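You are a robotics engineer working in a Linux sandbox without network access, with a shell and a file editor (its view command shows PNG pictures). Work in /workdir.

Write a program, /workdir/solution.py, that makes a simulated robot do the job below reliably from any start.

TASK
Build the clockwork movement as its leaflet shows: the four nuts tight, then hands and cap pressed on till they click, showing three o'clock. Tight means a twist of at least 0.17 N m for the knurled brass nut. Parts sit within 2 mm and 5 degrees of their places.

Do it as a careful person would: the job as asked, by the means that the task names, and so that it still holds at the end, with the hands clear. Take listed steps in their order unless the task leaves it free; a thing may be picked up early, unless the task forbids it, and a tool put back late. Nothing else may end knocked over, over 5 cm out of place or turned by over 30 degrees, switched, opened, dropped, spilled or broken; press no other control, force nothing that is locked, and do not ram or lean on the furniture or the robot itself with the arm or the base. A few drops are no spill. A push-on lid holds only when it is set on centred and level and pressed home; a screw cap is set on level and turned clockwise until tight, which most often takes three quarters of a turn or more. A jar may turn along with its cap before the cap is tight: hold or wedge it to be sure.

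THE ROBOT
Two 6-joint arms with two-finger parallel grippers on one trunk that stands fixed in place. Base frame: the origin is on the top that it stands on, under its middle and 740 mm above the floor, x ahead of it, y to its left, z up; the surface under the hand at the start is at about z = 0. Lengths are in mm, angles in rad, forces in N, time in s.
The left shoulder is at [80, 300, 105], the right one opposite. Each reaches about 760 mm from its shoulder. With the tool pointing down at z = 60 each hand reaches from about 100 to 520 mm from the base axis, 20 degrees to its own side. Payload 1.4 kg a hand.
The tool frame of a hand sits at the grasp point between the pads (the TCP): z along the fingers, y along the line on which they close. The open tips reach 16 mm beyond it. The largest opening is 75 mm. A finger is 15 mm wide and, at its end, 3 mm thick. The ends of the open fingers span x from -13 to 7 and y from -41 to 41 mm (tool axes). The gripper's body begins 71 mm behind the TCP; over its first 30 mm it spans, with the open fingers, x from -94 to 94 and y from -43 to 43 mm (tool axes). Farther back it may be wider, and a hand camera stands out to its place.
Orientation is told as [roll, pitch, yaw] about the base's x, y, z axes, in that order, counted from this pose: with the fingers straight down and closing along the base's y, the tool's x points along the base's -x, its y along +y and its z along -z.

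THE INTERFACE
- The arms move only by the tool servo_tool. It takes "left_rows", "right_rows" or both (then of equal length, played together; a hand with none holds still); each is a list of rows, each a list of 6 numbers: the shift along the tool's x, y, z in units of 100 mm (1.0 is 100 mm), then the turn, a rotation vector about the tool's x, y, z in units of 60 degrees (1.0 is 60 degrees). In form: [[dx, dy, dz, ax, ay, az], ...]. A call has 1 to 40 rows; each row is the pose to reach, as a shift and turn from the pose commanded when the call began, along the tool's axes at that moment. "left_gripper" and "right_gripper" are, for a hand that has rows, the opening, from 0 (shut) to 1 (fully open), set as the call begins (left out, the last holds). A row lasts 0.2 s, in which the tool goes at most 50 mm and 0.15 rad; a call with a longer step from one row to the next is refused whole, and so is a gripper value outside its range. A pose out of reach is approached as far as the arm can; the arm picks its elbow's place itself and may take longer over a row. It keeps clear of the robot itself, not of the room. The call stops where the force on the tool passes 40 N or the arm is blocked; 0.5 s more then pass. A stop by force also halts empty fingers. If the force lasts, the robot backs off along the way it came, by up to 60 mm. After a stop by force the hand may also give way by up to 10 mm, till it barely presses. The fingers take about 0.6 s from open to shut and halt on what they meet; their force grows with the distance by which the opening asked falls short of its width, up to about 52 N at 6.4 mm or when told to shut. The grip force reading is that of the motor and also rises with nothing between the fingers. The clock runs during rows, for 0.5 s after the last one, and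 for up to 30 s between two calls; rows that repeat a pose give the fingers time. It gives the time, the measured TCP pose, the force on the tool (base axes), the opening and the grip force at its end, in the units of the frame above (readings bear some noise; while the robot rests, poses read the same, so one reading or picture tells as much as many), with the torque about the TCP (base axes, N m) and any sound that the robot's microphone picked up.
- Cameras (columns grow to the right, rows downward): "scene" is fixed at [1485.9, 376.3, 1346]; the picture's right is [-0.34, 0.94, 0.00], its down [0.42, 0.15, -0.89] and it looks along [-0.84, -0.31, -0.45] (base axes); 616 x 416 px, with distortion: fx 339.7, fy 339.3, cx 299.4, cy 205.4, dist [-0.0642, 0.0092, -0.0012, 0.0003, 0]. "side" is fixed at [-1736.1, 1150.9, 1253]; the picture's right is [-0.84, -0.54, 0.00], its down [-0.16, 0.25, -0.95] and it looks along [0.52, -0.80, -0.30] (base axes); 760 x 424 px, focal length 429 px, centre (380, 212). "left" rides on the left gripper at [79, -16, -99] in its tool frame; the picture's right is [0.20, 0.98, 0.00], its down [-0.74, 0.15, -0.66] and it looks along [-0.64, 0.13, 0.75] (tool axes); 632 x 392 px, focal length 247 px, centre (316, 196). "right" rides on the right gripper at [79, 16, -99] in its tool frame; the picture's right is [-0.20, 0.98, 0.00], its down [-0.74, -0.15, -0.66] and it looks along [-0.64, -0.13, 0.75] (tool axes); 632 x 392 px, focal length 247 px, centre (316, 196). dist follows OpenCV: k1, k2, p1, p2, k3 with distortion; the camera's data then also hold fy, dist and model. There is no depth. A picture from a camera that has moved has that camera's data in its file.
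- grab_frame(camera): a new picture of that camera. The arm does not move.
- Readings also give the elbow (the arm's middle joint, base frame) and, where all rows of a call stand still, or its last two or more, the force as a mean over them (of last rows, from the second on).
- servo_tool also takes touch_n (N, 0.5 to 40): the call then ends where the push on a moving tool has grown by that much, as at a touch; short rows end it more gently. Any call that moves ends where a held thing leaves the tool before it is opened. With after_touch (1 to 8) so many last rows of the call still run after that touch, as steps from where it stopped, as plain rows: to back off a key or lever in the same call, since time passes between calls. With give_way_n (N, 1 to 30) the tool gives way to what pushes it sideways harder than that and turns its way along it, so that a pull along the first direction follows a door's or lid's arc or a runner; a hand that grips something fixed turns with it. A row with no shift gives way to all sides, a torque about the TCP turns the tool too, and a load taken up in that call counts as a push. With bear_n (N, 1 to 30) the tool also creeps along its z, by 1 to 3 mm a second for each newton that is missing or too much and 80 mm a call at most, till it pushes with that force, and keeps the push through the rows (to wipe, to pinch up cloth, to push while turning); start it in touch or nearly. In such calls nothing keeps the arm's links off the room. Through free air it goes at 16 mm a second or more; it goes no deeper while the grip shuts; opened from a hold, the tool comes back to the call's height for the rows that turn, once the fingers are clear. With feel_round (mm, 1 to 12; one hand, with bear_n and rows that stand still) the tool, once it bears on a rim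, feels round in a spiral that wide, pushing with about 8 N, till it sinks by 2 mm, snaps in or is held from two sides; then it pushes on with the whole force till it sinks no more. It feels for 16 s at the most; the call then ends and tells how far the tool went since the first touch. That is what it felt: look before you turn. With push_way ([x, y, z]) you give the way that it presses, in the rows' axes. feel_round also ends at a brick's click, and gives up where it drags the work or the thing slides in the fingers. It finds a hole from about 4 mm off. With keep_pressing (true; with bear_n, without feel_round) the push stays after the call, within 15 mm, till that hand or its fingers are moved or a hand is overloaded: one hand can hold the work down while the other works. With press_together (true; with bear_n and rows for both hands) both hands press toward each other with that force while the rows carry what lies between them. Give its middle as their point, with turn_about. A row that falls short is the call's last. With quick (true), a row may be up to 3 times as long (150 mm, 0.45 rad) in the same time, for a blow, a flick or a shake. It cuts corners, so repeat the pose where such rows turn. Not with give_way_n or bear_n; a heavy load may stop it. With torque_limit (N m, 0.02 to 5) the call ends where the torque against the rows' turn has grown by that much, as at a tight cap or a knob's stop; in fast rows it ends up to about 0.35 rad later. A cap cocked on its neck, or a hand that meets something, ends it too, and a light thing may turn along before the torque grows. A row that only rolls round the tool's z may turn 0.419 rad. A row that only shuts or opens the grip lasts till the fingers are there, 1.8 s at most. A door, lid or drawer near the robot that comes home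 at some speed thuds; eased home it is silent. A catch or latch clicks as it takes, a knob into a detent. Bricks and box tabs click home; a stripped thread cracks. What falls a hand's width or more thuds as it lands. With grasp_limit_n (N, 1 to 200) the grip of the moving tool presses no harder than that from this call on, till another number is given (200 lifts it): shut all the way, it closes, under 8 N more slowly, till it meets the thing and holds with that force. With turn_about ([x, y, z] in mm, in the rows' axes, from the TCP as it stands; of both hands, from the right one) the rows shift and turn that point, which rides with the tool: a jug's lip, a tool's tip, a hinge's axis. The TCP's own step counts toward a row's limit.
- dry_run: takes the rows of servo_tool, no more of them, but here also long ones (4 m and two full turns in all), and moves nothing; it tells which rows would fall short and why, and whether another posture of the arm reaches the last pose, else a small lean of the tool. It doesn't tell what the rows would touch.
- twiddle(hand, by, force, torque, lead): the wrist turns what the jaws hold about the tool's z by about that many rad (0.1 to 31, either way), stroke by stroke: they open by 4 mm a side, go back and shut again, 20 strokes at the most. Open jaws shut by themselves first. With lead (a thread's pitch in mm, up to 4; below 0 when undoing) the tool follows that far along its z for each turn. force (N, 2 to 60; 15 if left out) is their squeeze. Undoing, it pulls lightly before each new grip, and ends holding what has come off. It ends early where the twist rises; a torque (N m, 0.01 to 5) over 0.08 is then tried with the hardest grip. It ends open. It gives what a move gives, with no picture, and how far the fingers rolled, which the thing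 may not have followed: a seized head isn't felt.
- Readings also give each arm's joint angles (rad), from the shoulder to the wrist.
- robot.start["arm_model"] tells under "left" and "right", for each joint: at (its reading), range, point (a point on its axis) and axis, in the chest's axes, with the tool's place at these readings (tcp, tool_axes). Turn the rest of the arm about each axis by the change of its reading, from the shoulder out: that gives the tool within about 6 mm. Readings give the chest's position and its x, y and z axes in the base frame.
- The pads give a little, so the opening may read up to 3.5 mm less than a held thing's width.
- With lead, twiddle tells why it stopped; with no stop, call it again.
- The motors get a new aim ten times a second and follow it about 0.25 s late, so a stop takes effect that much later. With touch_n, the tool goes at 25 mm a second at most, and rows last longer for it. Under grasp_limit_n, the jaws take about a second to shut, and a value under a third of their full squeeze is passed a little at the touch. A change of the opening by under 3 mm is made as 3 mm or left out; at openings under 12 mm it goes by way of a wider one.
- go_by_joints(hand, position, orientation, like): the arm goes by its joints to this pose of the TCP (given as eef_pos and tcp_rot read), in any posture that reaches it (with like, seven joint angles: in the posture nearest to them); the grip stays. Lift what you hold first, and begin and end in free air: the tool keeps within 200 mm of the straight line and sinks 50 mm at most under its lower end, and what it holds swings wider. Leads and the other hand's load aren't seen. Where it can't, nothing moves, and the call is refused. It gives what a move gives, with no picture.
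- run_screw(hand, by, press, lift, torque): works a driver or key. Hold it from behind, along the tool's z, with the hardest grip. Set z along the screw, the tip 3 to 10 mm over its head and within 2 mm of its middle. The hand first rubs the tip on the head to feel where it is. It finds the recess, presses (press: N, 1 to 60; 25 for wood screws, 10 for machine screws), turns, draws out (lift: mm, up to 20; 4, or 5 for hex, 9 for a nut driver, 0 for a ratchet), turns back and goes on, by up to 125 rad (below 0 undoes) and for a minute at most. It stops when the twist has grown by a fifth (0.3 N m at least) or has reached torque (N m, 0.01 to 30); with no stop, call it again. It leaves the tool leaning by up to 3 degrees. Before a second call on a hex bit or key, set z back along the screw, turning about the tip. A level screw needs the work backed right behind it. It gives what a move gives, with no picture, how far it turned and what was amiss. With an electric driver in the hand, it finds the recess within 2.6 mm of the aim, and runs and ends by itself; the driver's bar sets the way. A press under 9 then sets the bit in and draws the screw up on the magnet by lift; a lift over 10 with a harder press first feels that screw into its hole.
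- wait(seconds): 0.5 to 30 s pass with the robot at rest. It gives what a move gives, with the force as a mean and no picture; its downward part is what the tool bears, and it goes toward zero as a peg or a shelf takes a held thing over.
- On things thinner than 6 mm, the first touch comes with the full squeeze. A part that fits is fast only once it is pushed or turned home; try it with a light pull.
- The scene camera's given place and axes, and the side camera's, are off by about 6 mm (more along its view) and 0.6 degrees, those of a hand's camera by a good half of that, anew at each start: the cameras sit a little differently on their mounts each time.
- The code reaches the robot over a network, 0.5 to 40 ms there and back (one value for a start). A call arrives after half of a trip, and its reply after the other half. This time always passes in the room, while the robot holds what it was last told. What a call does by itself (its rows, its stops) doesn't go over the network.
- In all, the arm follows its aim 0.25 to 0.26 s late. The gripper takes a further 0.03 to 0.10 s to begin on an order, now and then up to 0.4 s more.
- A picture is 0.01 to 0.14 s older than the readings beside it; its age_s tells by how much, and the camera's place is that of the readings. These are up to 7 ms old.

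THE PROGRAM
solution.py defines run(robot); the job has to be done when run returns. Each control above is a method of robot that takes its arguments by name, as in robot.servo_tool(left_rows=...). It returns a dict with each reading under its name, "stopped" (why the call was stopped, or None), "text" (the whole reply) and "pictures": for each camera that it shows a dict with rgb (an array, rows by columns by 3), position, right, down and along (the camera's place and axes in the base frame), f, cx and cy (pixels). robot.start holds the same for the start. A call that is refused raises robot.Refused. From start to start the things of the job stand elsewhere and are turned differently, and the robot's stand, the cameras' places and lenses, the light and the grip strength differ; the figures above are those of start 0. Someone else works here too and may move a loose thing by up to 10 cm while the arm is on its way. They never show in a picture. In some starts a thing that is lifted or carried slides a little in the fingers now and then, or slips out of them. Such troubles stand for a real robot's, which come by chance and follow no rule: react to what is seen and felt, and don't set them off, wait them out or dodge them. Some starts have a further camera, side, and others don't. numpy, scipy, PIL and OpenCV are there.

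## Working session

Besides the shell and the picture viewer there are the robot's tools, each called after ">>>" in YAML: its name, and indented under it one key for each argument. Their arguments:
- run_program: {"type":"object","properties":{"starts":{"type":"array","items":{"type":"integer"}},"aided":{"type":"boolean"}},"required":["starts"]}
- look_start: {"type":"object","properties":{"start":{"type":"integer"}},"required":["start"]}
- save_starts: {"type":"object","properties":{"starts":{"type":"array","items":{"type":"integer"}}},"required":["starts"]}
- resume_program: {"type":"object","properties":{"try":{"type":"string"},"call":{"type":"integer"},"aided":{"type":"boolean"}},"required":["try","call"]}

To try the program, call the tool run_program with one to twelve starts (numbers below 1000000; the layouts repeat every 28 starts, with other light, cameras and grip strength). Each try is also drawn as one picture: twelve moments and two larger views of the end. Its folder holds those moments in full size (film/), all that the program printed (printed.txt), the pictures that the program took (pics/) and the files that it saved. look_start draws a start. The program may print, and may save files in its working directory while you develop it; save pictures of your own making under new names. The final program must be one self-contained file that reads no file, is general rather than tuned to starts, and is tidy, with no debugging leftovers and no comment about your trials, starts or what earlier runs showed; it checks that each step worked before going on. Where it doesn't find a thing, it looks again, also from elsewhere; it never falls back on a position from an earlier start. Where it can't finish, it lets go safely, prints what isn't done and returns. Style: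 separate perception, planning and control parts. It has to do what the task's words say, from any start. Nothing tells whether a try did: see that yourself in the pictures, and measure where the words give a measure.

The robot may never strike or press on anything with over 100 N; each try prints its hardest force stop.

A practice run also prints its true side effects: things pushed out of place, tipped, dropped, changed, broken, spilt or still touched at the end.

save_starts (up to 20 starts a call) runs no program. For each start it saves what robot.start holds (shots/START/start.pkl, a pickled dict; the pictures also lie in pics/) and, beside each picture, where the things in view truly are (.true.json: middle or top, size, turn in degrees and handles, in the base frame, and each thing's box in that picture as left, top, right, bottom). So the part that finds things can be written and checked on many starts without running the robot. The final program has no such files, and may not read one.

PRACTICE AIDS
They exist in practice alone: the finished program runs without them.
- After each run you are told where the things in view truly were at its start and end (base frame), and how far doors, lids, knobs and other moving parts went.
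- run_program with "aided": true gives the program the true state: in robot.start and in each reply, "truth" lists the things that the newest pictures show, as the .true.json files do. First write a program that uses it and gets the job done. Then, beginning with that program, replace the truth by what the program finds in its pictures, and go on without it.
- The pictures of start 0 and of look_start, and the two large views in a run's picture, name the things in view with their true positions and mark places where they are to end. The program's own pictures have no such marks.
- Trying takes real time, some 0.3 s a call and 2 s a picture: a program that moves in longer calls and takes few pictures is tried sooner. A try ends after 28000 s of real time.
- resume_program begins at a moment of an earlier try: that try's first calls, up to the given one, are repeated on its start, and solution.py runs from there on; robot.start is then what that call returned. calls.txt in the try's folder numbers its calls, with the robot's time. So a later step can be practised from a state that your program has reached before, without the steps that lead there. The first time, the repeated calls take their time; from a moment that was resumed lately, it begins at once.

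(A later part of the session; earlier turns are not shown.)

```bash
cd /workdir && sed -n 641,1250p solution.py
```

```text
            step = np.linalg.solve(information + prior, pull) - drift
        fitted = nudged(fitted, step)
    return Fit(fitted, information, pull, float(match.max(1).mean()), count)


def colour_map(picture, colour):
    """How much each pixel looks like brass, blued steel or white enamel, from 0 to 1."""
    rgb = picture.rgb.astype(np.float32) + 4
    red, green, blue = np.moveaxis(rgb / rgb.sum(-1, keepdims=True), -1, 0)
    if colour == "brass":
        return np.clip((green - blue - 0.11) / 0.14, 0, 1)
    if colour == "blue":
        return np.clip((blue - red + 0.08) / 0.3, 0, 1)
    return np.clip(rgb.min(-1) / 90 - 0.9, 0, 1)


def rays(picture, camera, frame, angles, radii, height):
    """The pixels of points at these angles and radii round a part's axis."""
    level = radii[:, None] * polar(1, angles)[..., None, :]
    points = np.concatenate([level, np.full(level.shape[:-1] + (1,), height)], -1)
    return picture.project(carry(inverse(camera) @ frame, points)).clip(-9, 9999)


def pointer_colour(picture, camera, frame, kind, angles):
    """For a clock hand at each angle: the shares of its pointer that are blue and in view."""
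    pixels = rays(picture, camera, frame, angles, np.linspace(12, kind.radius - 6, 14), kind.face)
    seen = picture.sees(pixels)
    return (picture.read(colour_map(picture, "blue"), pixels) * seen).mean(-1), seen.mean(-1)


def angles_of_pointer(picture, camera, frame, kind):
    """The turns from its assumed way at which a clock hand's pointer may be seen."""
    angles = np.radians(np.arange(0, 360, 2))
    blue, _ = pointer_colour(picture, camera, frame, kind, angles)
    return {angles[k] for k in (0, blue.argmax()) if blue[k] > 0.2}


def lacks_pointer(picture, camera, frame, kind):
    blue, seen = pointer_colour(picture, camera, frame, kind, np.radians([-3, 0, 3]))
    return seen.min() > 0.3 and (blue / seen).max() < 0.15


def dial_face(picture, camera, frame, angles):
    """The colours of the band of numerals at these angles, and whether they are in view."""
    pixels = rays(picture, camera, frame, angles, np.linspace(46.5, 54.5, 9), DIAL.face)
    return picture.read(picture.lab, pixels).mean(-2), picture.sees(pixels).all(-1)


def angle_of_twelve(picture, camera, frame):
    """Where the dial's red numeral lies from its assumed place, or None."""
    angles = np.radians(np.arange(-180, 180, 2))
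    colours, seen = dial_face(picture, camera, frame, angles)
    if seen.sum() < 40:
        return None
    redness = (colours[:, 1] - np.median(colours[seen, 1])) * seen
    redness = sum(np.roll(redness, k) for k in range(-2, 3)) / 5
    return angles[redness.argmax()] if redness.max() > 6 else None


def turn_of_numerals(picture, camera, frame):
    """The dial's small turn from its assumed yaw, and from how many numerals."""
    window, offset, count = np.radians(np.arange(-10, 10.1, 0.5)), 0.0, 0
    for _ in range(3):
        angles = offset + np.arange(12)[:, None] * np.pi / 6 + window
        colours, seen = dial_face(picture, camera, frame, angles)
        light = colours[seen.all(1), :, 0]
        paper = np.linspace(light[:, :5].max(1), light[:, -5:].max(1), len(window), axis=1)
        ink = np.maximum(paper - light - 1.5, 0)
        ink = ink[ink.max(1, initial=0) > 3]
        count = len(ink)
        if count < 3:
            return 0.0, 0
        offset += np.median(ink @ window / ink.sum(1))
    return offset, count


# =============================================================================
# The arms' linkage
# =============================================================================

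class Linkage:
    """An arm as the robot's own model gives it. Works on many postures at once."""

    TURNING = [0, 1, 3, 4, 5, 6]
    MASSES = np.array([1.3, 0.9, 0.46, 0.35, 0.7])
    STRAIGHT_ELBOW = 0.42    # near it, the elbow's travel adds little reach and counts less
    WORTH = np.array([1, 1, 1 / 3, 1, 1, 1])

    def __init__(self, start, side):
        model, chest = start["arm_model"][side], np.array(start["chest position"])
        self.at = np.array(model["at"])[self.TURNING]
        self.low, self.high = np.array(model["range"])[self.TURNING].T
        self.low[2] = max(self.low[2], self.STRAIGHT_ELBOW)
        self.points = np.array(model["point"])[self.TURNING] + chest
        self.axes = unit(np.array(model["axis"])[self.TURNING])
        axes = Rotation.from_matrix(np.transpose(model["tool_axes"])).as_matrix()
        self.tool = pose(np.array(model["tcp"]) + chest, axes)
        self.base = self.points[0, :2]

    def chain(self, joints):
        """The tool's pose, and a point on and the direction of each joint's axis."""
        angles = (np.asarray(joints) - self.at)[..., None, None]
        frame = np.broadcast_to(np.eye(4), angles.shape[:-3] + (4, 4))
        points, axes = [], []
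        for k, (point, axis) in enumerate(zip(self.points, self.axes)):
            points.append(frame[..., :3, :3] @ point + frame[..., :3, 3])
            axes.append(frame[..., :3, :3] @ axis)
            cross, angle = skew(axis), angles[..., k, :, :]
            change = np.sin(angle) * cross + (1 - np.cos(angle)) * (cross @ cross)
            step = np.zeros(frame.shape)
            step[..., :3, :3], step[..., :3, 3] = change, -change @ point
            frame = frame + frame @ step
        return frame @ self.tool, np.stack(points, -2), np.stack(axes, -2)

    def tool_at(self, joints):
        return self.chain(joints)[0]

    def motion(self, joints):
        """The tool's pose and its twist per unit of each joint (in columns)."""
        tool, points, axes = self.chain(joints)
        swing = np.cross(axes, tool[..., None, :3, 3] - points)
        return tool, np.swapaxes(np.concatenate([swing, axes], -1), -1, -2)

    def solve(self, targets, seed=None, bias=0.0):
        """Joints for these tool poses and how far, biased or not, they are inside their ranges."""
        targets = np.asarray(targets)
        joints = np.array(np.broadcast_to(self.guess(targets) if seed is None else seed,
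                                          targets.shape[:-2] + (6,)))
        scale = np.array([300.0] * 3 + [1.0] * 3)
        for _ in range(25):
            tool, motion = self.motion(joints)
            twist = np.cross(tool[..., :3, :3], targets[..., :3, :3], axis=-2).sum(-1) / 2
            error = np.concatenate([targets[..., :3, 3] - tool[..., :3, 3], twist], -1) / scale
            if np.abs(error).max() < 1e-6:
                break
            motion = motion / scale[:, None]
            back = np.swapaxes(motion, -1, -2)
            damped = back @ motion + 1e-4 * np.eye(6)
            step = np.linalg.solve(damped, back @ error[..., None])[..., 0]
            joints += step * np.minimum(1, 0.4 / (np.abs(step).max(-1, keepdims=True) + 1e-12))
        margin = np.minimum((joints - self.low + np.minimum(bias, 0)) * self.WORTH,
                            self.high - joints - np.maximum(bias, 0)).min(-1)
        return joints, np.where(np.abs(error).max(-1) < 1e-3, margin, -1.0)

    def guess(self, targets):
        offset = targets[..., :2, 3] - self.base
        bearing = np.arctan2(offset[..., 1], offset[..., 0])
        heading = np.arctan2(-targets[..., 0, 1], targets[..., 1, 1])
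        joints = np.zeros(targets.shape[:-2] + (6,)) + (0, 0.3, 1.5, 1.1, np.pi / 2, 0)
        joints[..., 0] = bearing * self.axes[0, 2]
        joints[..., 5] = wrap(heading - bearing) * np.sign(self.axes[5, 2])
        return joints

    def loads(self, joints):
        """Rough torques (N m) of the arm's own weight on its joints."""
        tool, points, axes = self.chain(joints)
        middles = np.r_[(points[1:4] + points[2:5]) / 2, [points[5], carry(tool, (8, 0, -90))]]
        weights = -9.81e-3 * self.MASSES[:, None] * Z
        return np.r_[0, [np.cross(middles[k - 1:] - points[k], weights[k - 1:]).sum(0) @ axes[k]
                         for k in range(1, 6)]]


# =============================================================================
# Perception: one estimate of the arms' errors and the parts' poses (a Kalman filter)
# =============================================================================

def transport(origin, point):
    """Turns a twist about one point into the same twist about another."""
    matrix = np.eye(6)
    matrix[:3, 3:] = -skew(point - origin)
    return matrix


def axes_of(frame):
    return np.kron(np.eye(2), frame[:3, :3])


class Belief:
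    """The joint covariance of all that is estimated; each owner has a slice of it."""

    def __init__(self):
        self.covariance = np.zeros((0, 0))
        self.owners = []

    def enrol(self, owner, covariance):
        size = len(self.covariance)
        owner.slot = slice(size, size + len(covariance))
        self.covariance = np.pad(self.covariance, (0, len(covariance)))
        self.covariance[owner.slot, owner.slot] = covariance
        self.owners.append(owner)

    def blank(self):
        return np.zeros((6, len(self.covariance)))

    def doubt(self, slopes):
        return slopes @ self.covariance @ slopes.T

    def redefine(self, slot, slopes, noise):
        """The errors in a slot become this mix of the present errors, plus noise."""
        rows, own = slopes @ self.covariance, self.doubt(slopes) + noise
        self.covariance[slot], self.covariance[:, slot] = rows, rows.T
        self.covariance[slot, slot] = own

    def loosen(self, owner, noise):
        self.covariance[owner.slot, owner.slot] += noise

    def learn(self, slopes, information, pull):
        """Takes in a measured twist, given as its information and information * twist."""
        reach = self.covariance @ slopes.T
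        gain = reach @ np.linalg.inv(np.eye(6) + information @ slopes @ reach)
        change = gain @ pull
        self.covariance -= gain @ information @ reach.T
        self.covariance = (self.covariance + self.covariance.T) / 2
        for owner in self.owners:
            owner.correct(change[owner.slot])
        return change


class Tool:
    """Where a tool truly is. Each joint has an offset, sags under load and wanders."""

    OFFSET = np.full(6, 0.03)
    SAG = np.radians([0, 0.04, 0.06, 0.4, 0.75, 0.3])
    SAG_DOUBT = np.radians([0.001, 0.04, 0.04, 0.25, 0.4, 0.5])
    WANDER = np.array([1.6, 1.2, 1.4, 2.0, 2.0, 2.5]) * 1e-3
    parent = None

    def __init__(self, belief, linkage):
        self.belief, self.linkage = belief, linkage
        self.errors = np.r_[np.zeros(6), self.SAG, np.zeros(6)]
        self.joints = linkage.at.copy()
        self.loads = linkage.loads(self.joints)
        belief.enrol(self, np.diag(np.r_[self.OFFSET, self.SAG_DOUBT, self.WANDER] ** 2))

    def correct(self, change):
        self.errors += change

    def deviation(self, loads):
        return self.errors[:6] + self.errors[6:12] * loads + self.errors[12:]

    def follow(self, joints):
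        """Takes a new reading; the wander is forgotten with the way that was gone."""
        kept = np.exp(-0.02 - np.linalg.norm(joints - self.joints) / 0.6)
        self.joints, self.loads = joints, self.linkage.loads(joints)
        slot, slopes = slice(self.slot.stop - 6, self.slot.stop), self.belief.blank()
        slopes[:, slot] = kept * np.eye(6)
        self.errors[12:] *= kept
        self.belief.redefine(slot, slopes, np.diag((1 - kept ** 2) * self.WANDER ** 2))

    def true_joints(self):
        return self.joints + self.deviation(self.loads)

    def as_read(self, true_joints):
        return true_joints - self.deviation(self.linkage.loads(true_joints))

    @property
    def frame(self):
        return self.linkage.tool_at(self.true_joints())

    def slopes(self):
        motion, slopes = self.linkage.motion(self.true_joints())[1], self.belief.blank()
        slopes[:, self.slot] = np.c_[motion, motion * self.loads, motion]
        return slopes


class Body:
    """A part or a camera: on the table (no parent), on a tool or on another part."""

    def __init__(self, belief, kind, local, covariance, parent=None):
        self.belief, self.kind, self.local, self.parent = belief, kind, local, parent
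        self.sightings, self.losses = 0, 0
        self.upset = False   # whether it may lie in any attitude
        belief.enrol(self, covariance)

    def correct(self, change):
        self.local = nudged(self.local, change)

    @property
    def frame(self):
        return self.parent.frame @ self.local if self.parent else self.local

    @property
    def missing(self):
        return self.upset or not self.sightings

    @property
    def toppled(self):
        return tilt_of(self.frame) > 0.3

    def slopes(self):
        if self.parent is None:
            slopes = self.belief.blank()
            slopes[:, self.slot] = np.eye(6)
            return slopes
        base = self.parent.frame
        slopes = transport(base[:3, 3], (base @ self.local)[:3, 3]) @ self.parent.slopes()
        slopes[:, self.slot] += axes_of(base)
        return slopes

    def hand_over(self, parent, noise):
        """From now on it moves with another parent; the noise is in the room's axes."""
        frame, slopes, axes = self.frame, self.slopes(), np.eye(6)
        if parent:
            slopes, axes = relative_slopes(self, parent), axes_of(parent.frame).T
        self.parent, self.local = parent, inverse(parent.frame) @ frame if parent else frame
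        self.belief.redefine(self.slot, axes @ slopes, axes @ noise @ axes.T)

    def reset(self, parent, local, covariance):
        self.parent, self.local = parent, local
        self.belief.redefine(self.slot, self.belief.blank(), covariance)

    def state(self):
        return self.parent, self.local, self.belief.covariance.copy()

    def restore(self, state):
        self.parent, self.local, self.belief.covariance = state

    def loosen(self, noise):
        axes = axes_of(self.parent.frame).T if self.parent else np.eye(6)
        self.belief.loosen(self, axes @ noise @ axes.T)


def relative_slopes(body, other):
    """How the errors move a body as seen from another."""
    return body.slopes() - transport(other.frame[:3, 3], body.frame[:3, 3]) @ other.slopes()


# =============================================================================
# Perception: finding and following the parts
# =============================================================================

WORK_AREA = np.array([[60.0, -420.0], [560.0, 470.0]])
GRID = 1.5


class Shot:
    """A picture from a hand that has not moved since."""

    def __init__(self, hand, data):
        self.hand, self.picture, self.opening = hand, Picture(data), hand.opening
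        self.mask_gripper()

    def paint(self, mask, points):
        seen = carry(inverse(self.hand.camera.frame), points)
        pixels = self.picture.project(seen[seen[:, 2] > 8]).clip(-3000, 3000)
        if len(pixels) > 2:
            cv2.fillConvexPoly(mask, cv2.convexHull(np.rint(pixels).astype(np.int32)), 1)

    def mask_gripper(self):
        mask = np.zeros_like(self.picture.blind)
        for hull in gripper_hulls(self.opening):
            self.paint(mask, carry(self.hand.tool.frame, hull))
        self.picture.blind = cv2.dilate(mask, np.ones((5, 5)))


def stencils(kind):
    """For each yaw, the part's face and a band round it, as masks on the grid."""
    half = int((kind.radius + 8) / GRID)
    x, y = np.meshgrid(*[np.arange(-half, half + 1) * GRID] * 2)
    gap = kind.shape.distance(np.stack([x, y, np.full_like(x, kind.face - 0.45)], -1))
    masks = np.float32(gap < 0), np.float32((gap > 2.5) & (gap < 8))
    period = 2 * np.pi / max(kind.symmetry, 1)
    is_round = kind is DIAL or not kind.symmetry
    count = 1 if is_round else int(np.ceil(period * min(kind.radius, 55) / 7))
    for yaw in np.arange(count) * period / count:
        spin = cv2.getRotationMatrix2D((half, half), -np.degrees(yaw), 1)
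        yield yaw, [cv2.warpAffine(mask, spin, mask.shape) / mask.sum() for mask in masks]


def candidates(picture, camera, kind, rest, taken):
    """Likely poses of a part that lies flat at this height, by its colour and outline."""
    area = WORK_AREA
    low = np.maximum(area[0], camera[:2, 3] - 330) - kind.radius
    high = np.minimum(area[1], camera[:2, 3] + 330) + kind.radius
    if np.any(high - low < 2 * kind.radius + 10):
        return []
    x, y = np.meshgrid(np.arange(low[0], high[0], GRID), np.arange(low[1], high[1], GRID))
    points = np.stack([x, y, np.full_like(x, rest + kind.face)], -1)
    seen = carry(inverse(camera), points)
    pixels = picture.project(seen).clip(-9, 9999)
    free = picture.read(taken, pixels) == 0
    valid = np.float32(picture.sees(pixels) & free & (seen[..., 2] > 40))
    colour = picture.read(colour_map(picture, kind.colour), pixels) * valid
    best, yaws = np.zeros(x.shape), np.zeros(x.shape)
    for yaw, masks in stencils(kind):
        (face, face_seen), (band, band_seen) = [
            [cv2.filter2D(image, -1, mask, borderType=cv2.BORDER_CONSTANT)
             for image in (colour, valid)] for mask in masks]
        score = face / (face_seen + 0.02) - band / (band_seen + 0.02)
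        score *= (face_seen > 0.7) & (band_seen > 0.55)
        yaws[score > best] = yaw
        best = np.maximum(best, score)
    best[np.any((points[..., :2] < area[0]) | (points[..., :2] > area[1]), axis=-1)] = 0
    found = []
    while len(found) < 5 and best.max() > 0.25:
        peak = np.unravel_index(best.argmax(), best.shape)
        found.append((best[peak], flat(x[peak], y[peak], rest, yaws[peak])))
        best[np.hypot(x - x[peak], y - y[peak]) < kind.radius + 6] = 0
    return found


class Scene:
    """The parts of the kit and what the hand cameras tell about them."""

    ON_TABLE = spread((40, 40, 0.3), (0.003, 0.003, 0.3))
    NUDGED = spread((6, 6, 1), (0.005, 0.005, 0.12))
    SLID = spread((1.2, 0.8, 3.5), (0.05, 0.15, 0.1))    # about the pads, in the tool's axes

    def __init__(self, belief):
        self.belief = belief
        self.parts = [Body(belief, kind, np.eye(4), np.zeros((6, 6))) for kind in KIT]
        self.plate = self.parts[0]

    def of_kind(self, kind):
        return [part for part in self.parts if part.kind is kind]

    @property
    def known(self):
        return [part for part in self.parts
                if part.sightings and (part.parent is not self.plate or self.plate.sightings)]

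    def forget(self, part, upset=False):
        """A part is no longer where it was thought to be. One lost before may be upset, too."""
        part.reset(None, part.frame, self.ON_TABLE)
        part.upset = upset or part.losses > 0 and part is not self.plate
        part.sightings, part.losses = 0, part.losses + 1

    def calibrate_mount(self, shot):
        """Learns how the camera sits on the gripper from its view of the open fingers."""
        tool, camera = shot.hand.tool, shot.hand.camera
        slopes, shot.picture.blind[:] = relative_slopes(tool, camera), 0
        fit = self.sight(shot, open_fingers_shape(shot.opening), 50, tool.frame,
                         self.belief.doubt(slopes) + spread(1, 0.002), [], 25)
        if fit.support > 0.5:
            self.belief.learn(slopes, fit.information, fit.pull)
        shot.mask_gripper()
        return fit.support > 0.5

    def sight(self, shot, shape, size, frame, search, others, reach):
        camera = shot.hand.camera.frame
        fit = fit_shape(shot.picture, camera, shape, frame, search, others, reach)
        if shape is DIAL.shape and fit.support > 0.4:
            offset, count = turn_of_numerals(shot.picture, camera, fit.frame)
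            about_axis = np.r_[0, 0, 0, fit.frame[:3, 2]]
            trust = count / 0.012 ** 2
            fit.information += trust * np.outer(about_axis, about_axis)
            fit.pull += trust * about_axis * (about_axis @ twist_between(frame, fit.frame) + offset)
        ray = frame[:3, 3] - camera[:3, 3]
        blur = 0.08 + 0.15 * np.linalg.norm(ray) / shot.picture.focal
        noise = spread(blur, blur / size)
        noise[:3, :3] += np.outer(ray, ray) * (blur / size) ** 2
        fit.blur(noise)
        return fit

    def sight_part(self, shot, part, search, reach, kind=None):
        eye, frame = shot.hand.camera.frame[:3, 3], part.frame
        ray, others = frame[:3, 3] - eye, []
        for other in self.known + [other for other in self.parts
                                   if other.parent is part and not part.sightings]:
            other_frame = other.frame
            offset = other_frame[:3, 3] - eye
            aside = np.linalg.norm(offset - np.clip(offset @ ray / (ray @ ray), 0, 1) * ray)
            if other is not part and aside < other.kind.bulk + part.kind.bulk:
                others.append((other.kind.shape, other_frame))
        kind = kind or part.kind
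        fit = self.sight(shot, kind.shape, kind.radius, frame, search, others, reach)
        if kind in CLOCK_HANDS and lacks_pointer(shot.picture, shot.hand.camera.frame,
                                                 fit.frame, kind):
            fit.support = 0.0
        return fit

    def in_view(self, shot, part):
        """The share of a part that lies in the picture, near enough to be measured."""
        seen = carry(inverse(shot.hand.camera.frame) @ part.frame, part.kind.skin)
        near = (seen[:, 2] > 25) & (np.linalg.norm(seen, axis=1) < 300 + part.kind.radius)
        return np.mean(near & shot.picture.sees(shot.picture.project(seen)))

    def observe(self, shot, part, least=0.42, most_surprise=45):
        """Measures a part where it is expected. Tells whether it was there."""
        for _ in range(3):
            slopes = relative_slopes(part, shot.hand.camera)
            doubt = self.belief.doubt(slopes)
            fit = self.sight_part(shot, part, 1.5 * doubt + spread(0.7, 0.004), 14)
            if fit.support < least or fit.count < 20 or fit.surprise(doubt) > most_surprise:
                return False
            if self.absorb(part, slopes, fit):
                break
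        return True

    def observe_near(self, shot, part):
        """Measures a part that may have been nudged or has slid in the fingers."""
        before = part.state()
        if isinstance(part.parent, Tool):
            self.allow_for_slide(part)
        else:
            part.loosen(self.NUDGED)
        if self.observe(shot, part, 0.5, 18 if isinstance(part.parent, Tool) else 25):
            return True
        part.restore(before)
        return False

    def allow_for_slide(self, part, share=1.0):
        lever = transport(Z * (TIP - 5), part.local[:3, 3])
        self.belief.loosen(part, share * lever @ self.SLID @ lever.T)

    def feel(self, part, base, height):
        """Takes in that a held part has met the base's pins, and so is this much higher."""
        self.allow_for_slide(part, 0.15)
        information = np.diag([0, 0, 1.0, 0, 0, 0])
        self.belief.learn(relative_slopes(part, base), information, information[2] * height)

    def absorb(self, part, slopes, fit):
        """Takes a fit in. After a long step the doubt stays, for a second look."""
        covariance = self.belief.covariance.copy()
        twist = slopes @ self.belief.learn(slopes, fit.information, fit.pull)
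        part.sightings += 1
        if np.linalg.norm(twist[:3]) < 8 and np.linalg.norm(twist[3:5]) < 0.02:
            return True
        self.belief.covariance = covariance
        return False

    def search(self, shot, part):
        """Looks all over a picture for a part that lies flat. Tells whether it is there."""
        kind, camera, picture = part.kind, shot.hand.camera, shot.picture
        before = part.state()
        taken = np.zeros(picture.blind.shape, np.uint8)
        for other in self.known:
            if part not in (other, other.parent) and other.kind.colour == kind.colour:
                shot.paint(taken, carry(other.frame, other.kind.skin))
        trials = []
        rests = {kind.rest, 0} if part.losses else {kind.rest}
        for score, frame in sum((candidates(picture, camera.frame, kind, rest, taken)
                                 for rest in rests), []):
            yaws = [0, np.pi] if kind is BACK_PLATE else [0]
            if kind is DIAL:
                yaws = {angle_of_twelve(picture, camera.frame, frame)} - {None}
            if kind in CLOCK_HANDS:
                yaws = angles_of_pointer(picture, camera.frame, frame, kind)
            for yaw in yaws:
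                part.reset(None, frame @ flat(0, 0, 0, yaw), self.ON_TABLE)
                ray = unit(frame[:3, 3] - camera.frame[:3, 3])
                hint = np.zeros((6, 6))
                hint[:3, :3], hint[5, 5] = (np.eye(3) - np.outer(ray, ray)) / 3 ** 2, 1 / 0.07 ** 2
                doubt = self.belief.doubt(relative_slopes(part, camera)) + spread(0.7, 0.004)
                search = np.linalg.inv(np.linalg.inv(doubt) + hint)
                fit = self.sight_part(shot, part, search, 20)
                merit = fit.support + 0.3 * score
                likely = (fit.support + score > 1.02 if kind is CAP
                          else merit > 0.66 and fit.support > 0.45)
                if likely and fit.count >= 40 and not (
                        kind in LOOKALIKES and fit.support
                        < self.sight_part(shot, part, search, 20, LOOKALIKES[kind]).support):
                    trials.append((merit, part.local, fit))
        if not trials:
            part.restore(before)
            return False
        _, frame, fit = max(trials, key=lambda trial: trial[0])
        part.reset(None, frame, self.ON_TABLE)
        if not self.absorb(part, relative_slopes(part, camera), fit):
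            self.observe(shot, part)
        return True


# =============================================================================
# Perception: finding a fallen part, however it lies, in several pictures at once
# =============================================================================

class View:
    """A picture, its camera's pose and a mask of what no known part accounts for."""

    def __init__(self, shot, known):
        self.picture, self.camera = shot.picture, shot.hand.camera.frame
        self.strange = np.float32(self.picture.blind == 0)
        for part in known:
            seen = carry(inverse(self.camera) @ part.frame, part.kind.balls[:, :3])
            ahead = seen[:, 2] > 25
            pixels = np.rint(self.picture.project(seen[ahead])).astype(int).tolist()
            radii = (part.kind.balls[ahead, 3] + 2) * self.picture.focal / seen[ahead, 2] + 1.5
            for pixel, radius in zip(pixels, radii):
                cv2.circle(self.strange, pixel, int(radius), 0, -1)

    def traces(self, kind, points):
        """How dense strange edges of a part's colour lie round these points; nan if unseen."""
        picture, seen = self.picture, carry(inverse(self.camera), points)
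        steepness = (picture.slope_x ** 2 + picture.slope_y ** 2).sum(-1)
        colour = cv2.dilate(colour_map(picture, kind.colour), np.ones((3, 3)))
        size = (0.4 * kind.radius + 2) * picture.focal / self.camera[2, 3]
        edges = steepness / (steepness + 16) * colour * self.strange
        density = cv2.GaussianBlur(edges, (0, 0), size)
        pixels = picture.project(seen).clip(-9, 9999)
        near = picture.sees(pixels) & (seen[..., 2] > 25) & (np.linalg.norm(seen, axis=-1) < 450)
        return np.where(near, picture.read(density, pixels), np.nan)

    def merits(self, shape, frames, blur):
        """How well strange edges bear out a shape at each of many poses."""
        edges, rods = shape.edges[::1 + len(shape.edges) // 110], shape.rods[::2]
        frames = np.float32(inverse(self.camera) @ frames)
        turns, origins = np.swapaxes(frames[:, :3, :3], 1, 2), frames[:, None, :3, 3]
        points, tangents, *faces = [np.float32(edges[:, k:k + 3]) @ turns for k in (0, 3, 6, 9)]
        points, middles = points + origins, np.float32(rods[:, :3]) @ turns + origins
        axes = np.broadcast_to(turns[:, 2:], middles.shape)
        sides = unit(np.cross(middles, axes)) * np.float32(rods[:, 3:4])
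        facing = np.min([(points * face).sum(-1) for face in faces], axis=0) < 0
        facing = np.c_[facing, np.ones((len(frames), 2 * len(rods)), bool)]
        points = np.concatenate([points, middles + sides, middles - sides], axis=1)
        pixels = self.picture.project(points)
        tangents = np.concatenate([tangents, axes, axes], axis=1)
        along = self.picture.project(points + tangents) - pixels
        evidence = self.picture.evidence(pixels, along[..., ::-1] * [1, -1], blur)
        evidence *= facing * self.picture.read(self.strange, pixels)
```

```bash
cd /workdir && sed -n 1251,1850p solution.py
```

```text
        return evidence.sum(1) / (facing.sum(1) + 15)


def fall_sites(views, kind, near, plate):
    """The places near a point, on the table or on the work, that show most traces of a part."""
    grid = np.stack(np.meshgrid(*(np.arange(*ends, 4) for ends in WORK_AREA.T),
                                np.arange(4, 100, 6)), -1)
    traces = np.array([view.traces(kind, grid) for view in views])
    seen = np.isfinite(traces).sum(0)
    score = np.nansum(np.sqrt(np.abs(traces)), 0) / (seen + 0.5)
    score /= 1 + (np.linalg.norm(grid[..., :2] - near[:2], axis=-1) / 350) ** 2
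    x, y, z = np.moveaxis(carry(inverse(plate), grid), -1, 0)
    score *= (seen > 1) & (x < 150) & ((z < 42) | (np.abs(x) < 115) & (np.abs(y) < 90))
    sites = []
    while len(sites) < 3 and score.max() > 0.05:
        sites.append(grid.reshape(-1, 3)[score.argmax()])
        score[np.linalg.norm(grid - sites[-1], axis=-1) < kind.radius + 15] = 0
    return sites


def tumbled_pose(views, kind, site, least_tilt, most_tilt):
    """The pose near a site that the views bear out best, by random starts that climb."""
    rng, count = np.random.default_rng(0), 12000
    places = site + rng.standard_normal((1, count, 3)) * (2 + 0.2 * kind.radius) * (1, 1, 1.3)
    angles = rng.uniform((0, least_tilt, 0), (2 * np.pi, most_tilt, 2 * np.pi), (count, 3))
    turns = Rotation.from_euler("ZYZ", angles).as_matrix()[None]
    for blur, kept, scatter in ((4, 250, 3.5), (4, 120, 3), (4, 80, 2.5), (2, 50, 2),
                                (2, 30, 1.5), (2, 20, 1), (1, 15, 0.7), (1, 10, 0.5), (1, 1, 0)):
        frames = np.zeros(turns.shape[:2] + (4, 4)) + np.eye(4)
        frames[..., :3, :3], frames[..., :3, 3] = turns, places - turns @ kind.middle
        lowest = (frames[..., 2, :3] @ kind.skin.T).min(-1) + frames[..., 2, 3]
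        merits = np.concatenate([sum(view.merits(kind.shape, some, blur) for view in views)
                                 for some in np.array_split(frames.reshape(-1, 4, 4), 5)])
        merits = merits.reshape(lowest.shape) + 0.03 * np.minimum(lowest + 2, 0)
        merits -= (tilt_of(frames) < least_tilt) | (tilt_of(frames) > most_tilt)
        chains = np.argsort(-merits.max(0))[:kept]
        best = merits.argmax(0)[chains], chains
        twists = rng.standard_normal((max(20, 2000 // kept), kept, 6)) * scatter
        twists[0] = 0
        spins = Rotation.from_rotvec(twists[..., 3:].reshape(-1, 3) / (0.4 * kind.bulk))
        places = places[best] + twists[..., :3]
        turns = spins.as_matrix().reshape(-1, kept, 3, 3) @ turns[best]
    return frames[best][0]


def make_out(views, scene, part, site):
    """Settles how an upset part lies at a site, if it is there at all.

    A cap on its side looks much like a standing one, which therefore needs more proof.
    """
    kind, trials = part.kind, []
    others = [(other.kind.shape, other.frame) for other in scene.known if other is not part]
    frames = [tumbled_pose(views, kind, site, *tilts) for tilts in ((0, 1), (1, 2.1), (2.1, 3.2))]
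    for frame, favour in zip(frames + [part.frame] * bool(part.sightings), (1, 1, 1, 1.05)):
        fits = [fit_shape(view.picture, view.camera, kind.shape, frame, spread(1.5, 0.04), others)
                for view in views]
        count = sum(fit.count + 10 for fit in fits)
        support = sum(fit.support * fit.count for fit in fits) / count
        if support > (0.52 if kind is CAP and abs(frame[2, 2]) > 0.6 else 0.34):
            trials.append((favour * (support - 0.3) * count, frame))
    _, frame = max(trials, key=lambda trial: trial[0], default=(0, part.frame))
    part.sightings = len(trials)
    if frame is not part.frame:
        yaw = kind is DIAL and angle_of_twelve(views[0].picture, views[0].camera, frame)
        part.reset(None, frame @ flat(0, 0, 0, yaw or 0), spread(2.5, 0.05))


# =============================================================================
# Planning: places, grips and routes
# =============================================================================

WHEEL_LEVEL, FRAME_LEVEL, DIAL_LEVEL = 22.3, 77.0, 80.4
NUT_LOOSE, NUT_TIGHT, NUT_GRIP_LEVEL = 86.0, 80.5, 85.8
HOUR_LEVEL, MINUTE_LEVEL, CAP_LEVEL = 91.6, 100.5, 109.0
JAW_PLAY = 15.0
HEADINGS = np.arange(24) * np.pi / 12
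MIDDLE = (230, -50)      # of the table's part that both arms reach with ease
NEARLY_UPRIGHT = 0.6     # a tilt from which one more grip is sure to stand a part up
NEAR_ROBOT = 200.0       # the x under which the robot's own body may be in a gripper's way
PRESSED, AIMED = (HOUR_HAND, MINUTE_HAND, CAP), (ANCHOR, HOUR_HAND, MINUTE_HAND)

RAISED = np.array([0, 0.3, 1.35, 1.3, 1.57, 0])
PARK = np.array([-0.45, -0.5, 1.7, 1.45, 1.57, 0])
LOOKOUTS = {"left": [(0.35, -0.35, 1.9, 1.4, 1.45, 0.2), (0.5, -0.3, 1.85, 1.2, 1.3, 1.25),
                     (0.15, 0.2, 1.35, 1.4, 1.2, 0.65), (-0.15, -0.05, 1.75, 1.05, 1.2, 0.75)],
            "right": [(0.05, -0.3, 1.85, 1.35, 1.6, 0), (0.2, -0.4, 1.95, 1.3, 1.6, -1.45),
                      (-0.25, -0.6, 2.2, 1.0, 1.1, 1.05), (0.9, -0.1, 1.6, 1.4, 1.65, -0.15),
                      (0.55, -0.1, 1.8, 1.4, 1.2, 1.5), (0.85, 0.05, 1.7, 1.05, 1.25, 1.7)]}


@dataclass(eq=False)
class Step:
    """One step of the leaflet: how a part is held and where on the back plate it goes."""
    kind: Kind
    holds: list          # the left hand's fingertip points and headings in the part's frame
    width: float         # of the part between the pads
    lift: float          # frees it from what it waits on
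    seats: list          # its like poses on the back plate
    gates: tuple         # heights of the pin tips that it has to pass, from the top
    waists: tuple = ()   # heights on its axis at which it can be held across when toppled
    perches: tuple = (0,)    # tilts at which it may be let go on the way to standing it up
    grip: object = None  # the grip that was last used for it
    fast: bool = False   # whether it is screwed tight or has clicked
    refits: int = 0      # how often it has been set right on its pin
    passed: bool = False     # whether it has been found in order
    tried: list = field(default_factory=list)    # hands and poses with which it was reached for

    @property
    def entry(self):
        return self.gates[0] - self.seats[0][2, 3]

    @property
    def approach(self):
        """How high over its place the part arrives; a wheel's rim is then above the arbor."""
        rim_clear = ARBOR_TOP + 11 - self.kind.face - WHEEL_LEVEL if self.kind in TRAIN else 0
        return max(self.entry + 12, rim_clear)

    @property
    def slack(self):
        """How high over its place the part may stay when it is only set on."""
        return 5.0 if self.kind in PRESSED else 2.0

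    def grips(self, side, across):
        """Tool poses in the part's frame: from above, or across its waist from any side."""
        if across:
            turns = [pose(rotation=turn(Z * heading) @ turn(-Y * tilt) @ TOOL_DOWN)
                     for heading in HEADINGS for tilt in 0.08 * np.arange(-39, 40)]
            pads = [pose((x, 0, depth - TIP)) for x, depth in ((0, 5), (-3, 2), (3, 2))]
            return np.concatenate([pose(Z * waist) @ turns @ pad
                                   for waist in self.waists for pad in pads])
        mirror = 1 if side == "left" else -1
        return np.array([tool_pose(point * (1, mirror, 1), heading * mirror, tilt)
                         for point, heading in self.holds for tilt in 0.08 * np.arange(-8, 10)])


def on_axis(height, headings=HEADINGS):
    return [(Z * height, heading) for heading in headings]


def like_seats(kind, at, height, yaw=0.0):
    count = kind.symmetry or 8
    return [flat(*at, height, yaw + k * 2 * np.pi / count) for k in range(count)]


def train_step(kind):
    """Toppled, a wheel rests on its rim and an end of its tube; the anchor lies level."""
    leaning = np.pi / 2 if kind is ANCHOR else np.arctan2(kind.face - 3, kind.radius - TUBE_RADIUS)
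    waists = {47, min(kind.face + 12, 47), kind.face - 22}
    return Step(kind, on_axis(max(36, kind.face + 4.5)), 11.7, 32,
                like_seats(kind, PINS[kind.name], WHEEL_LEVEL),
                (PIN_TOP if any(PINS[kind.name]) else ARBOR_TOP,),
                [waist for waist in waists if waist > 5], (0, leaning, leaning + 0.25))


def leaflet():
    squat = (0, 0.25, 0.45, np.pi / 2, 1.78)
    steps = [train_step(kind) for kind in TRAIN]
    steps.append(Step(FRONT_PLATE, on_axis(5.2), 19.6, 25,
                      like_seats(FRONT_PLATE, (0, 0), FRAME_LEVEL), (ARBOR_TOP, STUD_TOP)))
    steps += [Step(NUT, on_axis(3.0), 23.5, 22, like_seats(NUT, STUDS[k], NUT_LOOSE),
                   (STUD_TOP,), (8,), squat) for k in (0, 3, 1, 2)]
    across_ring = [(np.r_[polar(51.8, angle), 3.5], angle + side * np.pi / 2)
                   for angle in np.radians(np.arange(15, 346, 15)) for side in (1, -1)]
    steps.append(Step(DIAL, across_ring, 19.5, 22, [flat(0, 0, DIAL_LEVEL)], (FRAME_LEVEL + 10,)))
    pointer_in_view = on_axis(3.2, np.radians(np.arange(68, 293, 14)))
    steps.append(Step(HOUR_HAND, pointer_in_view, 14.2, 22,
                      [flat(0, 0, HOUR_LEVEL, -np.pi / 2)], (ARBOR_TOP,), (4,), squat))
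    steps.append(Step(MINUTE_HAND, pointer_in_view, 12.4, 22,
                      [flat(0, 0, MINUTE_LEVEL)], (ARBOR_TOP,), (4,), squat))
    steps.append(Step(CAP, on_axis(2.5), 13.0, 22,
                      like_seats(CAP, (0, 0), CAP_LEVEL), (ARBOR_TOP,), (5,), squat))
    return steps


def perched(kind, tilt, roll):
    """A part's pose on the table's origin, rolled about its axis and then tilted."""
    frame = pose(rotation=turn(Y * tilt) @ turn(Z * roll))
    points = carry(frame, kind.shape.edges[:, :3])
    return shifted(frame, -np.r_[points[:, :2].mean(0), points[:, 2].min()])


def tool_pose(point, heading, tilt):
    """A tool with its fingertips at a point, leaning toward its heading by the tilt."""
    rotation = turn(Z * heading) @ turn(-Y * tilt) @ TOOL_DOWN
    return pose(point - rotation @ (4 * np.sin(tilt) - 1, 0, TIP), rotation)


def box(x, y, z):
    return np.array([(a, b, c) for a in x for b in y for c in z], float)


@lru_cache
def gripper_solids(side, opening):
    """The corners and face planes of the convex pieces of a gripper, its wrist and camera."""
    pieces = [box((-94, 20), (-46, 46), (-130, -71)), box((-86, -2), (-42, 42), (-255, -130)),
              box((20, 98), (-40, 4) if side == "left" else (-4, 40), (-124, -82)),
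              box((-64, 14), (-opening / 2 - 26, opening / 2 + 26), (-71, -52))]
    for finger in (1, -1):
        tip, knee, root = finger_corners(opening, finger)
        pieces += [np.r_[tip + (0, 0, TIP - FINGER[0][0]), knee], np.r_[knee, root]]
    planes = [np.unique(ConvexHull(piece).equations.round(5), axis=0) for piece in pieces]
    return np.concatenate(pieces), planes


def headroom(hand, tools, opening):
    """How far a gripper at these poses keeps off the table; its fingertips may come close."""
    corners = gripper_solids(hand.side, round(opening))[0]
    heights = tools[:, 2, :3] @ corners.T + tools[:, 2, 3:]
    tips = np.minimum(heights + 10, 3 * heights + 6)
    return np.where(corners[:, 2] > -20, tips, heights - 6).min(1)


def clearance(hand, tools, opening, obstacles, table=True):
    """How far a gripper at these poses, with what it holds, keeps off some balls."""
    gaps = []
    for tool in tools:
        points = carry(inverse(tool), obstacles[:, :3])
        near = np.hypot(points[:, 0], points[:, 1]) < 130 + obstacles[:, 3]
        near &= (points[:, 2] < 60 + obstacles[:, 3]) & (points[:, 2] > -280 - obstacles[:, 3])
        gap = 50.0
        for faces in gripper_solids(hand.side, round(opening))[1]:
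            outside = (points[near] @ faces[:, :3].T + faces[:, 3]).max(1) - obstacles[near, 3]
            gap = outside.min(initial=gap)
        if hand.held:
            kind, points = hand.held.kind, carry(inverse(hand.held.local), points)
            near = np.linalg.norm(points, axis=1) < kind.bulk + 25 + obstacles[:, 3]
            gap = (kind.shape.distance(points[near]) - obstacles[near, 3]).min(initial=gap)
        gaps.append(gap)
    return np.minimum(gaps, headroom(hand, np.asarray(tools), opening) if table else np.inf)


def balls_of(kind, frame):
    return np.c_[carry(frame, kind.balls[:, :3]), kind.balls[:, 3]]


def way_out(tool, across):
    """The way by which open fingers come to a part and leave it."""
    return -tool[:3, 2] if across else Z


def chain_of_balls(corners, radius):
    points = np.concatenate([np.linspace(a, b, 2 + int(np.linalg.norm(np.subtract(b, a)) / 25))
                             for a, b in zip(corners, corners[1:])])
    return np.c_[points, np.full(len(points), radius)]


def longest_run(flags):
    """The slice of the longest unbroken run of true values."""
    changes = np.flatnonzero(np.diff(np.r_[0, flags, 0])).reshape(-1, 2)
    return slice(*max(changes, key=np.ptp, default=(0, 0)))


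def between(postures, pace):
    """Postures along straight lines in the joints, at most this far apart."""
    return np.concatenate([np.linspace(a, b, 2 + int(np.abs(b - a).max() / pace))[1:]
                           for a, b in zip(postures, postures[1:])])


def raised(hand, joints, height):
    """A posture with the tool so much higher and off the robot, leaning as little as it can."""
    tool = hand.linkage.tool_at(joints)
    shift = Z * height + X * 0.8 * max(min(height - 20, NEAR_ROBOT - tool[0, 3]), 0)
    outward = np.r_[unit(tool[:2, 3] - hand.linkage.base), 0]
    postures, margins = hand.solve([nudged(tool, np.r_[shift, np.cross(outward, Z) * lean])
                                    for lean in np.arange(0, 0.9, 0.07)], joints)
    return postures[np.argmax(np.minimum(margins, 0.04))]


def halfway(hand, start, end):
    """A posture between two others, with the tool on the straight line between theirs."""
    middle = (start + end) / 2
    tools = hand.linkage.tool_at([start, end, middle])
    posture, margin = hand.solve(pose(tools[:2, :3, 3].mean(0), tools[2, :3, :3]), middle)
    return posture if margin > 0.02 else middle


@dataclass
class Grip:
    hand: object
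    part: Body
    tool: np.ndarray     # the tool's pose in the part's frame
    base: Body           # what takes the part; None for the table
    seat: np.ndarray     # the part's pose on the base
    score: float
    origin: np.ndarray   # where the part waited
    across: bool         # whether it holds a toppled part by its waist

    def place(self):
        return self.base.frame @ self.seat if self.base else self.seat

    def offset(self):
        """The part's twist from its place."""
        return twist_between(self.place(), self.part.frame)

    def over_place(self, height, yaw=0.0):
        """The tool's pose that holds the part so high over its place, and so turned."""
        return shifted(self.place() @ flat(0, 0, 0, yaw) @ inverse(self.part.local), Z * height)
< truncated lines 298-332 >
...       if other is not hand:
                tool, joints, _ = other.linkage.chain(PARK)
                balls.append(chain_of_balls([*joints[1:], tool[:3, 3]], 45))
                balls.append(chain_of_balls(carry(tool, [(-70, 0, -95), (70, 0, -95)]), 45))
        return np.concatenate(self.fixtures + balls)

    def routes(self, hand, goal, opening):
        """Lists of postures that lead to a goal past the things in between, the best first."""
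        linkage, start = hand.linkage, hand.tool.true_joints()
        obstacles = np.r_[self.obstacles(hand, [hand.held]), self.body]
        ends = linkage.tool_at([start, goal])
        end_gaps = clearance(hand, ends, opening, obstacles)
        ups = [[end] + [raised(hand, end, height) for height in (20, 45, 75, 115)]
               for end in (start, goal)]
        tight = []
        for a, b, straight in sorted(np.ndindex(5, 5, 2), key=sum):
            middle = [halfway(hand, ups[0][a], ups[1][b])] * straight
            corners = [ups[0][a], *middle, ups[1][b], goal]
            tools, wanted = linkage.tool_at(between([start, *corners], 0.04)), 18.0
            for end, gap in zip(ends, end_gaps):
                aside = np.linalg.norm(tools[:, :2, 3] - end[:2, 3], axis=1)
                aside += 60 * np.linalg.norm(tools[:, :3, :3] - end[:3, :3], axis=(1, 2))
                wanted = np.minimum(wanted, gap - 2 + 0.2 * aside)
            spare = (clearance(hand, tools, opening, obstacles) - wanted).min()
            if spare >= 0:
                yield corners
            else:
                tight.append((spare, corners))
        tight.sort(key=lambda route: -route[0])
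        yield from (corners for spare, corners in tight if spare > tight[0][0] - 4)

    def leeway(self, hand, tool, lift, opening):
        """How far a grip keeps off the robot's body. Where that is in doubt, the robot is asked."""
        above, key = shifted(tool, Z * lift), (hand.side, tool.tobytes())
        gap = clearance(hand, [tool, above], opening, self.body, table=False).min()
        if gap > 25 or gap < -25:
            return gap
        if key not in self.answers:
            hover, self.answers[key] = hand.solve(above)[0], -25.0
            turned = np.r_[hover[0], RAISED[1:5], hover[5]]
            for spare in (0.5, 4.0, 9.0):
                nearer = hand.solve(pose(-X * spare) @ [above, tool], hover)[0]
                if not hand.is_clear([turned, raised(hand, hover, 75), *nearer]):
                    break
                self.answers[key] = spare
        return self.answers[key]

    def choose_grip(self, step, parts):
        """The best part, hand and grip for a step, or None.

        Where no grip suits both ends of the way, it is one that sets the part down on a
        free spot between the arms.
        """
        self.answers.clear()
        upright = [part for part in parts if not part.toppled]
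        if not upright:
            return self.grip_to_right(step, parts[0])
        direct = self.best_of(step, upright, self.scene.plate, step.seats)
        if step.kind.rest or direct and direct.score > 7:
            return direct
        yaws = np.array([yaw_of(self.scene.plate.frame @ seat) for seat in step.seats])
        spots = self.free_spots(step, yaws if len(yaws) > 1 else yaws + (-0.6, 0, 0.6))
        seats = [spot @ pose(step.kind.middle * (-1, -1, 0)) for spot in spots]
        return rather(direct, self.best_of(step, upright, None, seats), 10)

    def grip_to_right(self, step, part):
        """A grip that sets a toppled part on a free spot, as nearly upright as the arms can."""
        spots, tilt, chosen = self.free_spots(step, HEADINGS[::3], part), tilt_of(part.frame), None
        as_it_lies = max(8, 24 - np.linalg.norm(part.frame[:2, 3] - MIDDLE) / 12)
        perches = [perch for perch in step.perches if perch < tilt - 0.3]
        options = [(perch, True, 2) for perch in perches]
        options += [(perch, False, 5) for perch in perches if perch > NEARLY_UPRIGHT]
        for perch, choosy, handicap in options + [(tilt, True, as_it_lies)]:
            lying = [perched(step.kind, perch, roll) for roll in (HEADINGS[::2] if perch else [0])]
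            seats = [spot @ way for spot in spots
                     if not choosy or self.leads_on(step, part, spot @ lying[0]) for way in lying]
            chosen = rather(chosen, self.best_of(step, [part], None, seats), handicap)
            if chosen and chosen.score > 5:
                break
        return chosen or self.best_of(step, [part], self.scene.plate, step.seats)

    def leads_on(self, step, part, seat):
        """Whether a part that lies so is nearly upright, or can be taken from toward its top."""
        if tilt_of(seat) < NEARLY_UPRIGHT or not step.waists:
            return True
        grips, opening = step.grips(None, across=True), step.width + JAW_PLAY
        tools = seat @ grips[np.pi - tilt_of(grips) < tilt_of(seat) - NEARLY_UPRIGHT]
        tools = tools[(tilt_of(tools) > 2.3) & (headroom(self.hands[0], tools, opening) > 2)]
        for hand in self.hands * bool(len(tools)):
            some = tools[hand.solve([tools, pose(Z * step.lift) @ tools])[1].min(0) > 0.08]
            obstacles = np.r_[self.obstacles(hand, [part]), self.body]
            if any(clearance(hand, [tool], opening, obstacles, table=False)[0] > 10
                   for tool in some[::1 + len(some) // 12]):
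                return True
        return False

    def best_of(self, step, parts, base, seats):
        grips = [self.best_grip(hand, part, step, base, seats)
                 for hand in self.hands for part in parts]
        return max(filter(None, grips), key=lambda grip: grip.score, default=None)

    def free_spots(self, step, yaws, moved=None):
        """Poses on two spots near the table's middle that leave most room round a step's part."""
        spots = np.array([(x, y, 4) for x in range(170, 340, 10) for y in range(-200, 20, 10)])
        room = np.min([part.kind.shape.distance(carry(inverse(part.frame), spots))
                       for part in self.scene.known if part is not moved], axis=0)
        room -= np.linalg.norm((step.kind.skin - step.kind.middle)[:, :2], axis=1).max()
        to_work = BACK_PLATE.shape.distance(carry(inverse(self.scene.plate.frame), spots))
        cost = (np.linalg.norm(spots[:, :2] - MIDDLE, axis=1) + 15 * np.maximum(24 - room, 0)
                + 1.3 * np.maximum(115 - to_work, 0))
        cost[room < 5], chosen = np.inf, []
        while len(chosen) < 2 and np.isfinite(cost.min()):
            chosen.append(spots[cost.argmin()])
            cost[np.linalg.norm(spots - chosen[-1], axis=1) < 35] = np.inf
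        return [flat(x, y, 0, yaw) for x, y, _ in chosen for yaw in yaws]

    def spot_in_reach(self, step):
        """The planned spot for a held part, or a like one that suits the hold as it now is."""
        grip = step.grip
        middle = carry(grip.seat, step.kind.middle) * (1, 1, 0)
        seats = [grip.seat] + [spot @ shifted(grip.seat, -middle)
                               for spot in self.free_spots(step, HEADINGS[::2], grip.part)]
        tools = np.array(seats) @ inverse(grip.part.local)
        margins = grip.hand.solve([tools, pose(Z * (step.lift + 4)) @ tools])[1].min(0)
        return seats[np.minimum(margins, 0.01).argmax()]

    def best_grip(self, hand, part, step, base, seats):
        across, opening = bool(part.toppled and step.waists), step.width + JAW_PLAY
        grips = step.grips(hand.side, across)
        places = [base.frame @ seat if base else seat for seat in seats]
        entry = step.approach if base else step.lift
        obstacles = self.obstacles(hand, [part])
        obstacles[:, 3] += across * np.clip(obstacles[:, 2] / 15, 0, 5)

        def lean(frame):
            return np.pi - tilt_of(frame @ grips)

        def ease(frame, height):
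            tools, result = frame @ grips, np.full(len(grips), -np.inf)
            wanted = lean(frame) < 1.05
            wanted[wanted] = headroom(hand, tools[wanted], opening) > 0
            if wanted.any():
                joints, margin = hand.solve([tools[wanted], pose(Z * height) @ tools[wanted]])
                margin = margin.min(0)
                result[wanted] = np.where(margin > 0.02, 30 * np.minimum(margin, 0.14)
                                          - 0.8 * np.abs(joints[0, :, 5]), -np.inf)
            return result

        def worth(gap):
            return min(gap, 9) + 3 * min(gap - 3, 0)

        def room(frame, height, n, *more):
            tool, own = frame @ grips[n], [balls_of(part.kind, frame)] * across
            tools = [shifted(tool, way_out(tool, across) * z) for z in np.linspace(0, height, 4)]
            balls = np.concatenate([obstacles, *own, *more])
            return worth(clearance(hand, tools, opening, balls).min())

        taking = ease(part.frame, step.lift)
        grips, taking = grips[np.isfinite(taking)], taking[np.isfinite(taking)]
        for tool in (tool for other, tool in step.tried if other is hand):
            change = part.frame @ grips - tool
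            near = np.linalg.norm(change[:, :3, 3], axis=1) < 20
            taking -= near * (1 + 9 * np.exp(-(change[:, :3, :3] ** 2).sum((1, 2)) / 0.15))
        bounds = np.reshape([ease(place, entry) - 9 * np.maximum(lean(part.frame), lean(place))
                             for place in places], (len(places), len(grips))) + taking
        best, least, rooms = None, -50.0, {}
        for k, n in zip(*np.unravel_index(np.argsort(-bounds, axis=None), bounds.shape)):
            if bounds[k, n] + 9 <= least:
                break
            if n not in rooms:
                rooms[n] = room(part.frame, step.lift, n)
            if bounds[k, n] + rooms[n] > least:
                rooms[n] = min(rooms[n], worth(self.leeway(hand, part.frame @ grips[n],
                                                           step.lift, opening)))
            if bounds[k, n] + rooms[n] > least:
                score = bounds[k, n] + min(rooms[n], room(places[k], entry, n, self.body))
                if score > least:
                    best = Grip(hand, part, grips[n], base, seats[k], score, part.frame, across)
                    least = score
        return best

    def lookouts_round(self, point, distance):
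        """A hand, and postures from which its camera sees a point from several sides."""
        hand = min(self.hands, key=lambda hand: np.linalg.norm(point[:2] - hand.linkage.base))
        offset, obstacles = point[:2] - hand.linkage.base, np.r_[self.obstacles(hand), self.body]
        postures = []
        for heading in np.arctan2(offset[1], offset[0]) + np.array([-1.7, -0.85, 0, 0.85, 1.7]):
            tools = [tool_pose(point, heading, tilt) @ pose((0.4 * far - 79, 0, 115 - 0.91 * far))
                     for far in distance + np.array([0, 35, 80]) for tilt in (0.2, 0, 0.45, -0.25)]
            joints, margins = hand.solve(tools)
            usable = (margins > 0.03) & (clearance(hand, tools, 0, obstacles) > 18)
            postures += [*joints[usable][:1]]
        return hand, postures

    def tours(self, part):
        """Hands and lookouts for a search: round a lost part's last place, then all over."""
        if part.losses:
            yield self.lookouts_round(carry(part.frame, part.kind.middle) * (1, 1, 0), 250)
        side = "left" if part.kind in (BACK_PLATE, *TRAIN) else "right"
        for change in (0, (0.25, 0.1, 0, -0.1, 0, 0.3), (-0.25, 0.15, -0.1, 0, 0.1, -0.3)):
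            for hand in sorted(self.hands, key=lambda hand: hand.side != side):
                yield hand, np.add(LOOKOUTS[hand.side], change)

    def choose_stroke(self, part, point, opening):
        """The hand that best works round a point from above, its headings and its tilt."""
        options = []
        for hand in self.hands:
            offset = point[:2] - hand.linkage.base
            headings = np.arctan2(offset[1], offset[0]) + np.linspace(1.68, -1.68, 25)
            beneath = [part, self.scene.plate, *self.scene.of_kind(FRONT_PLATE)]
            obstacles = np.r_[self.obstacles(hand, beneath), self.body]
            for tilt in np.arange(0, 0.6, 0.08):
                tools = np.array([tool_pose(point, heading, tilt) for heading in headings])
                free = hand.solve([tools, pose(Z * 10) @ tools])[1].min(0) > 0.03
                free &= clearance(hand, tools, opening, obstacles) > 4
                run = headings[longest_run(free)]
                if len(run) and hand.solve(tool_pose(point + 26 * Z, run.mean(), tilt))[1] > 0.02:
                    options.append((len(run) - 14 * tilt, hand, run, tilt))
        return max(options, key=lambda option: option[0], default=(0, None, [], 0))[1:]


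# =============================================================================
# Control: one arm with its gripper and camera
# =============================================================================

class Mishap(Exception):
    """Something went wrong that another attempt may mend."""


class Impasse(Exception):
    """The job cannot go on."""


class Hand:
    """Moves a tool to true poses. Its aim is kept as joints, in the readings' terms."""

    # Friction leaves the joints behind their aims by an amount that depends on the way
    # they came, so a precise pose is always entered from above with this run-up.
    RUN_UP = np.array([12, 0, 0, 0, 20, 20]) * 1e-3
    RUN_UP_HEIGHT = 7.0
    STIFFNESS = np.array([80.0, 80.0, 80.0, 40.0, 10.0, 10.0])   # of the joints, N m / rad

    def __init__(self, robot, side, belief):
        self.robot, self.side = robot, side
        self.linkage = Linkage(robot.start, side)
        self.tool = Tool(belief, self.linkage)
        self.read(robot.start)
        self.lead = np.zeros(6)
        self.aim = self.tool.joints.copy()
        self.held, self.shot, self.sounds = None, None, []
        data = robot.start["pictures"][side]
        camera = pose(data["position"], Rotation.from_matrix(
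            np.c_[data["right"], data["down"], data["along"]]).as_matrix())
        mount = inverse(self.linkage.tool_at(self.tool.joints)) @ camera
        self.camera = Body(belief, None, mount, spread(3.2, 0.004), self.tool)

    def reading(self, name):
        return np.array(self.reply[f"{self.side}_{name}"])

    def read(self, reply):
        """Takes the joints from both their own readings and the tool's."""
        self.reply = reply
        rotation = Rotation.from_euler("xyz", self.reading("tcp_rot")).as_matrix() @ TOOL_DOWN
        joints = self.reading("joint angles")[Linkage.TURNING]
        tool, motion = self.linkage.motion(joints)
        excess = twist_between(tool, pose(self.reading("eef_pos"), rotation))
        gain = motion.T @ np.linalg.inv(motion @ motion.T + spread(0.15, 1e-3) / 0.5e-3 ** 2)
        self.tool.follow(joints + gain @ excess)
        self.opening = float(self.reading("width"))
```

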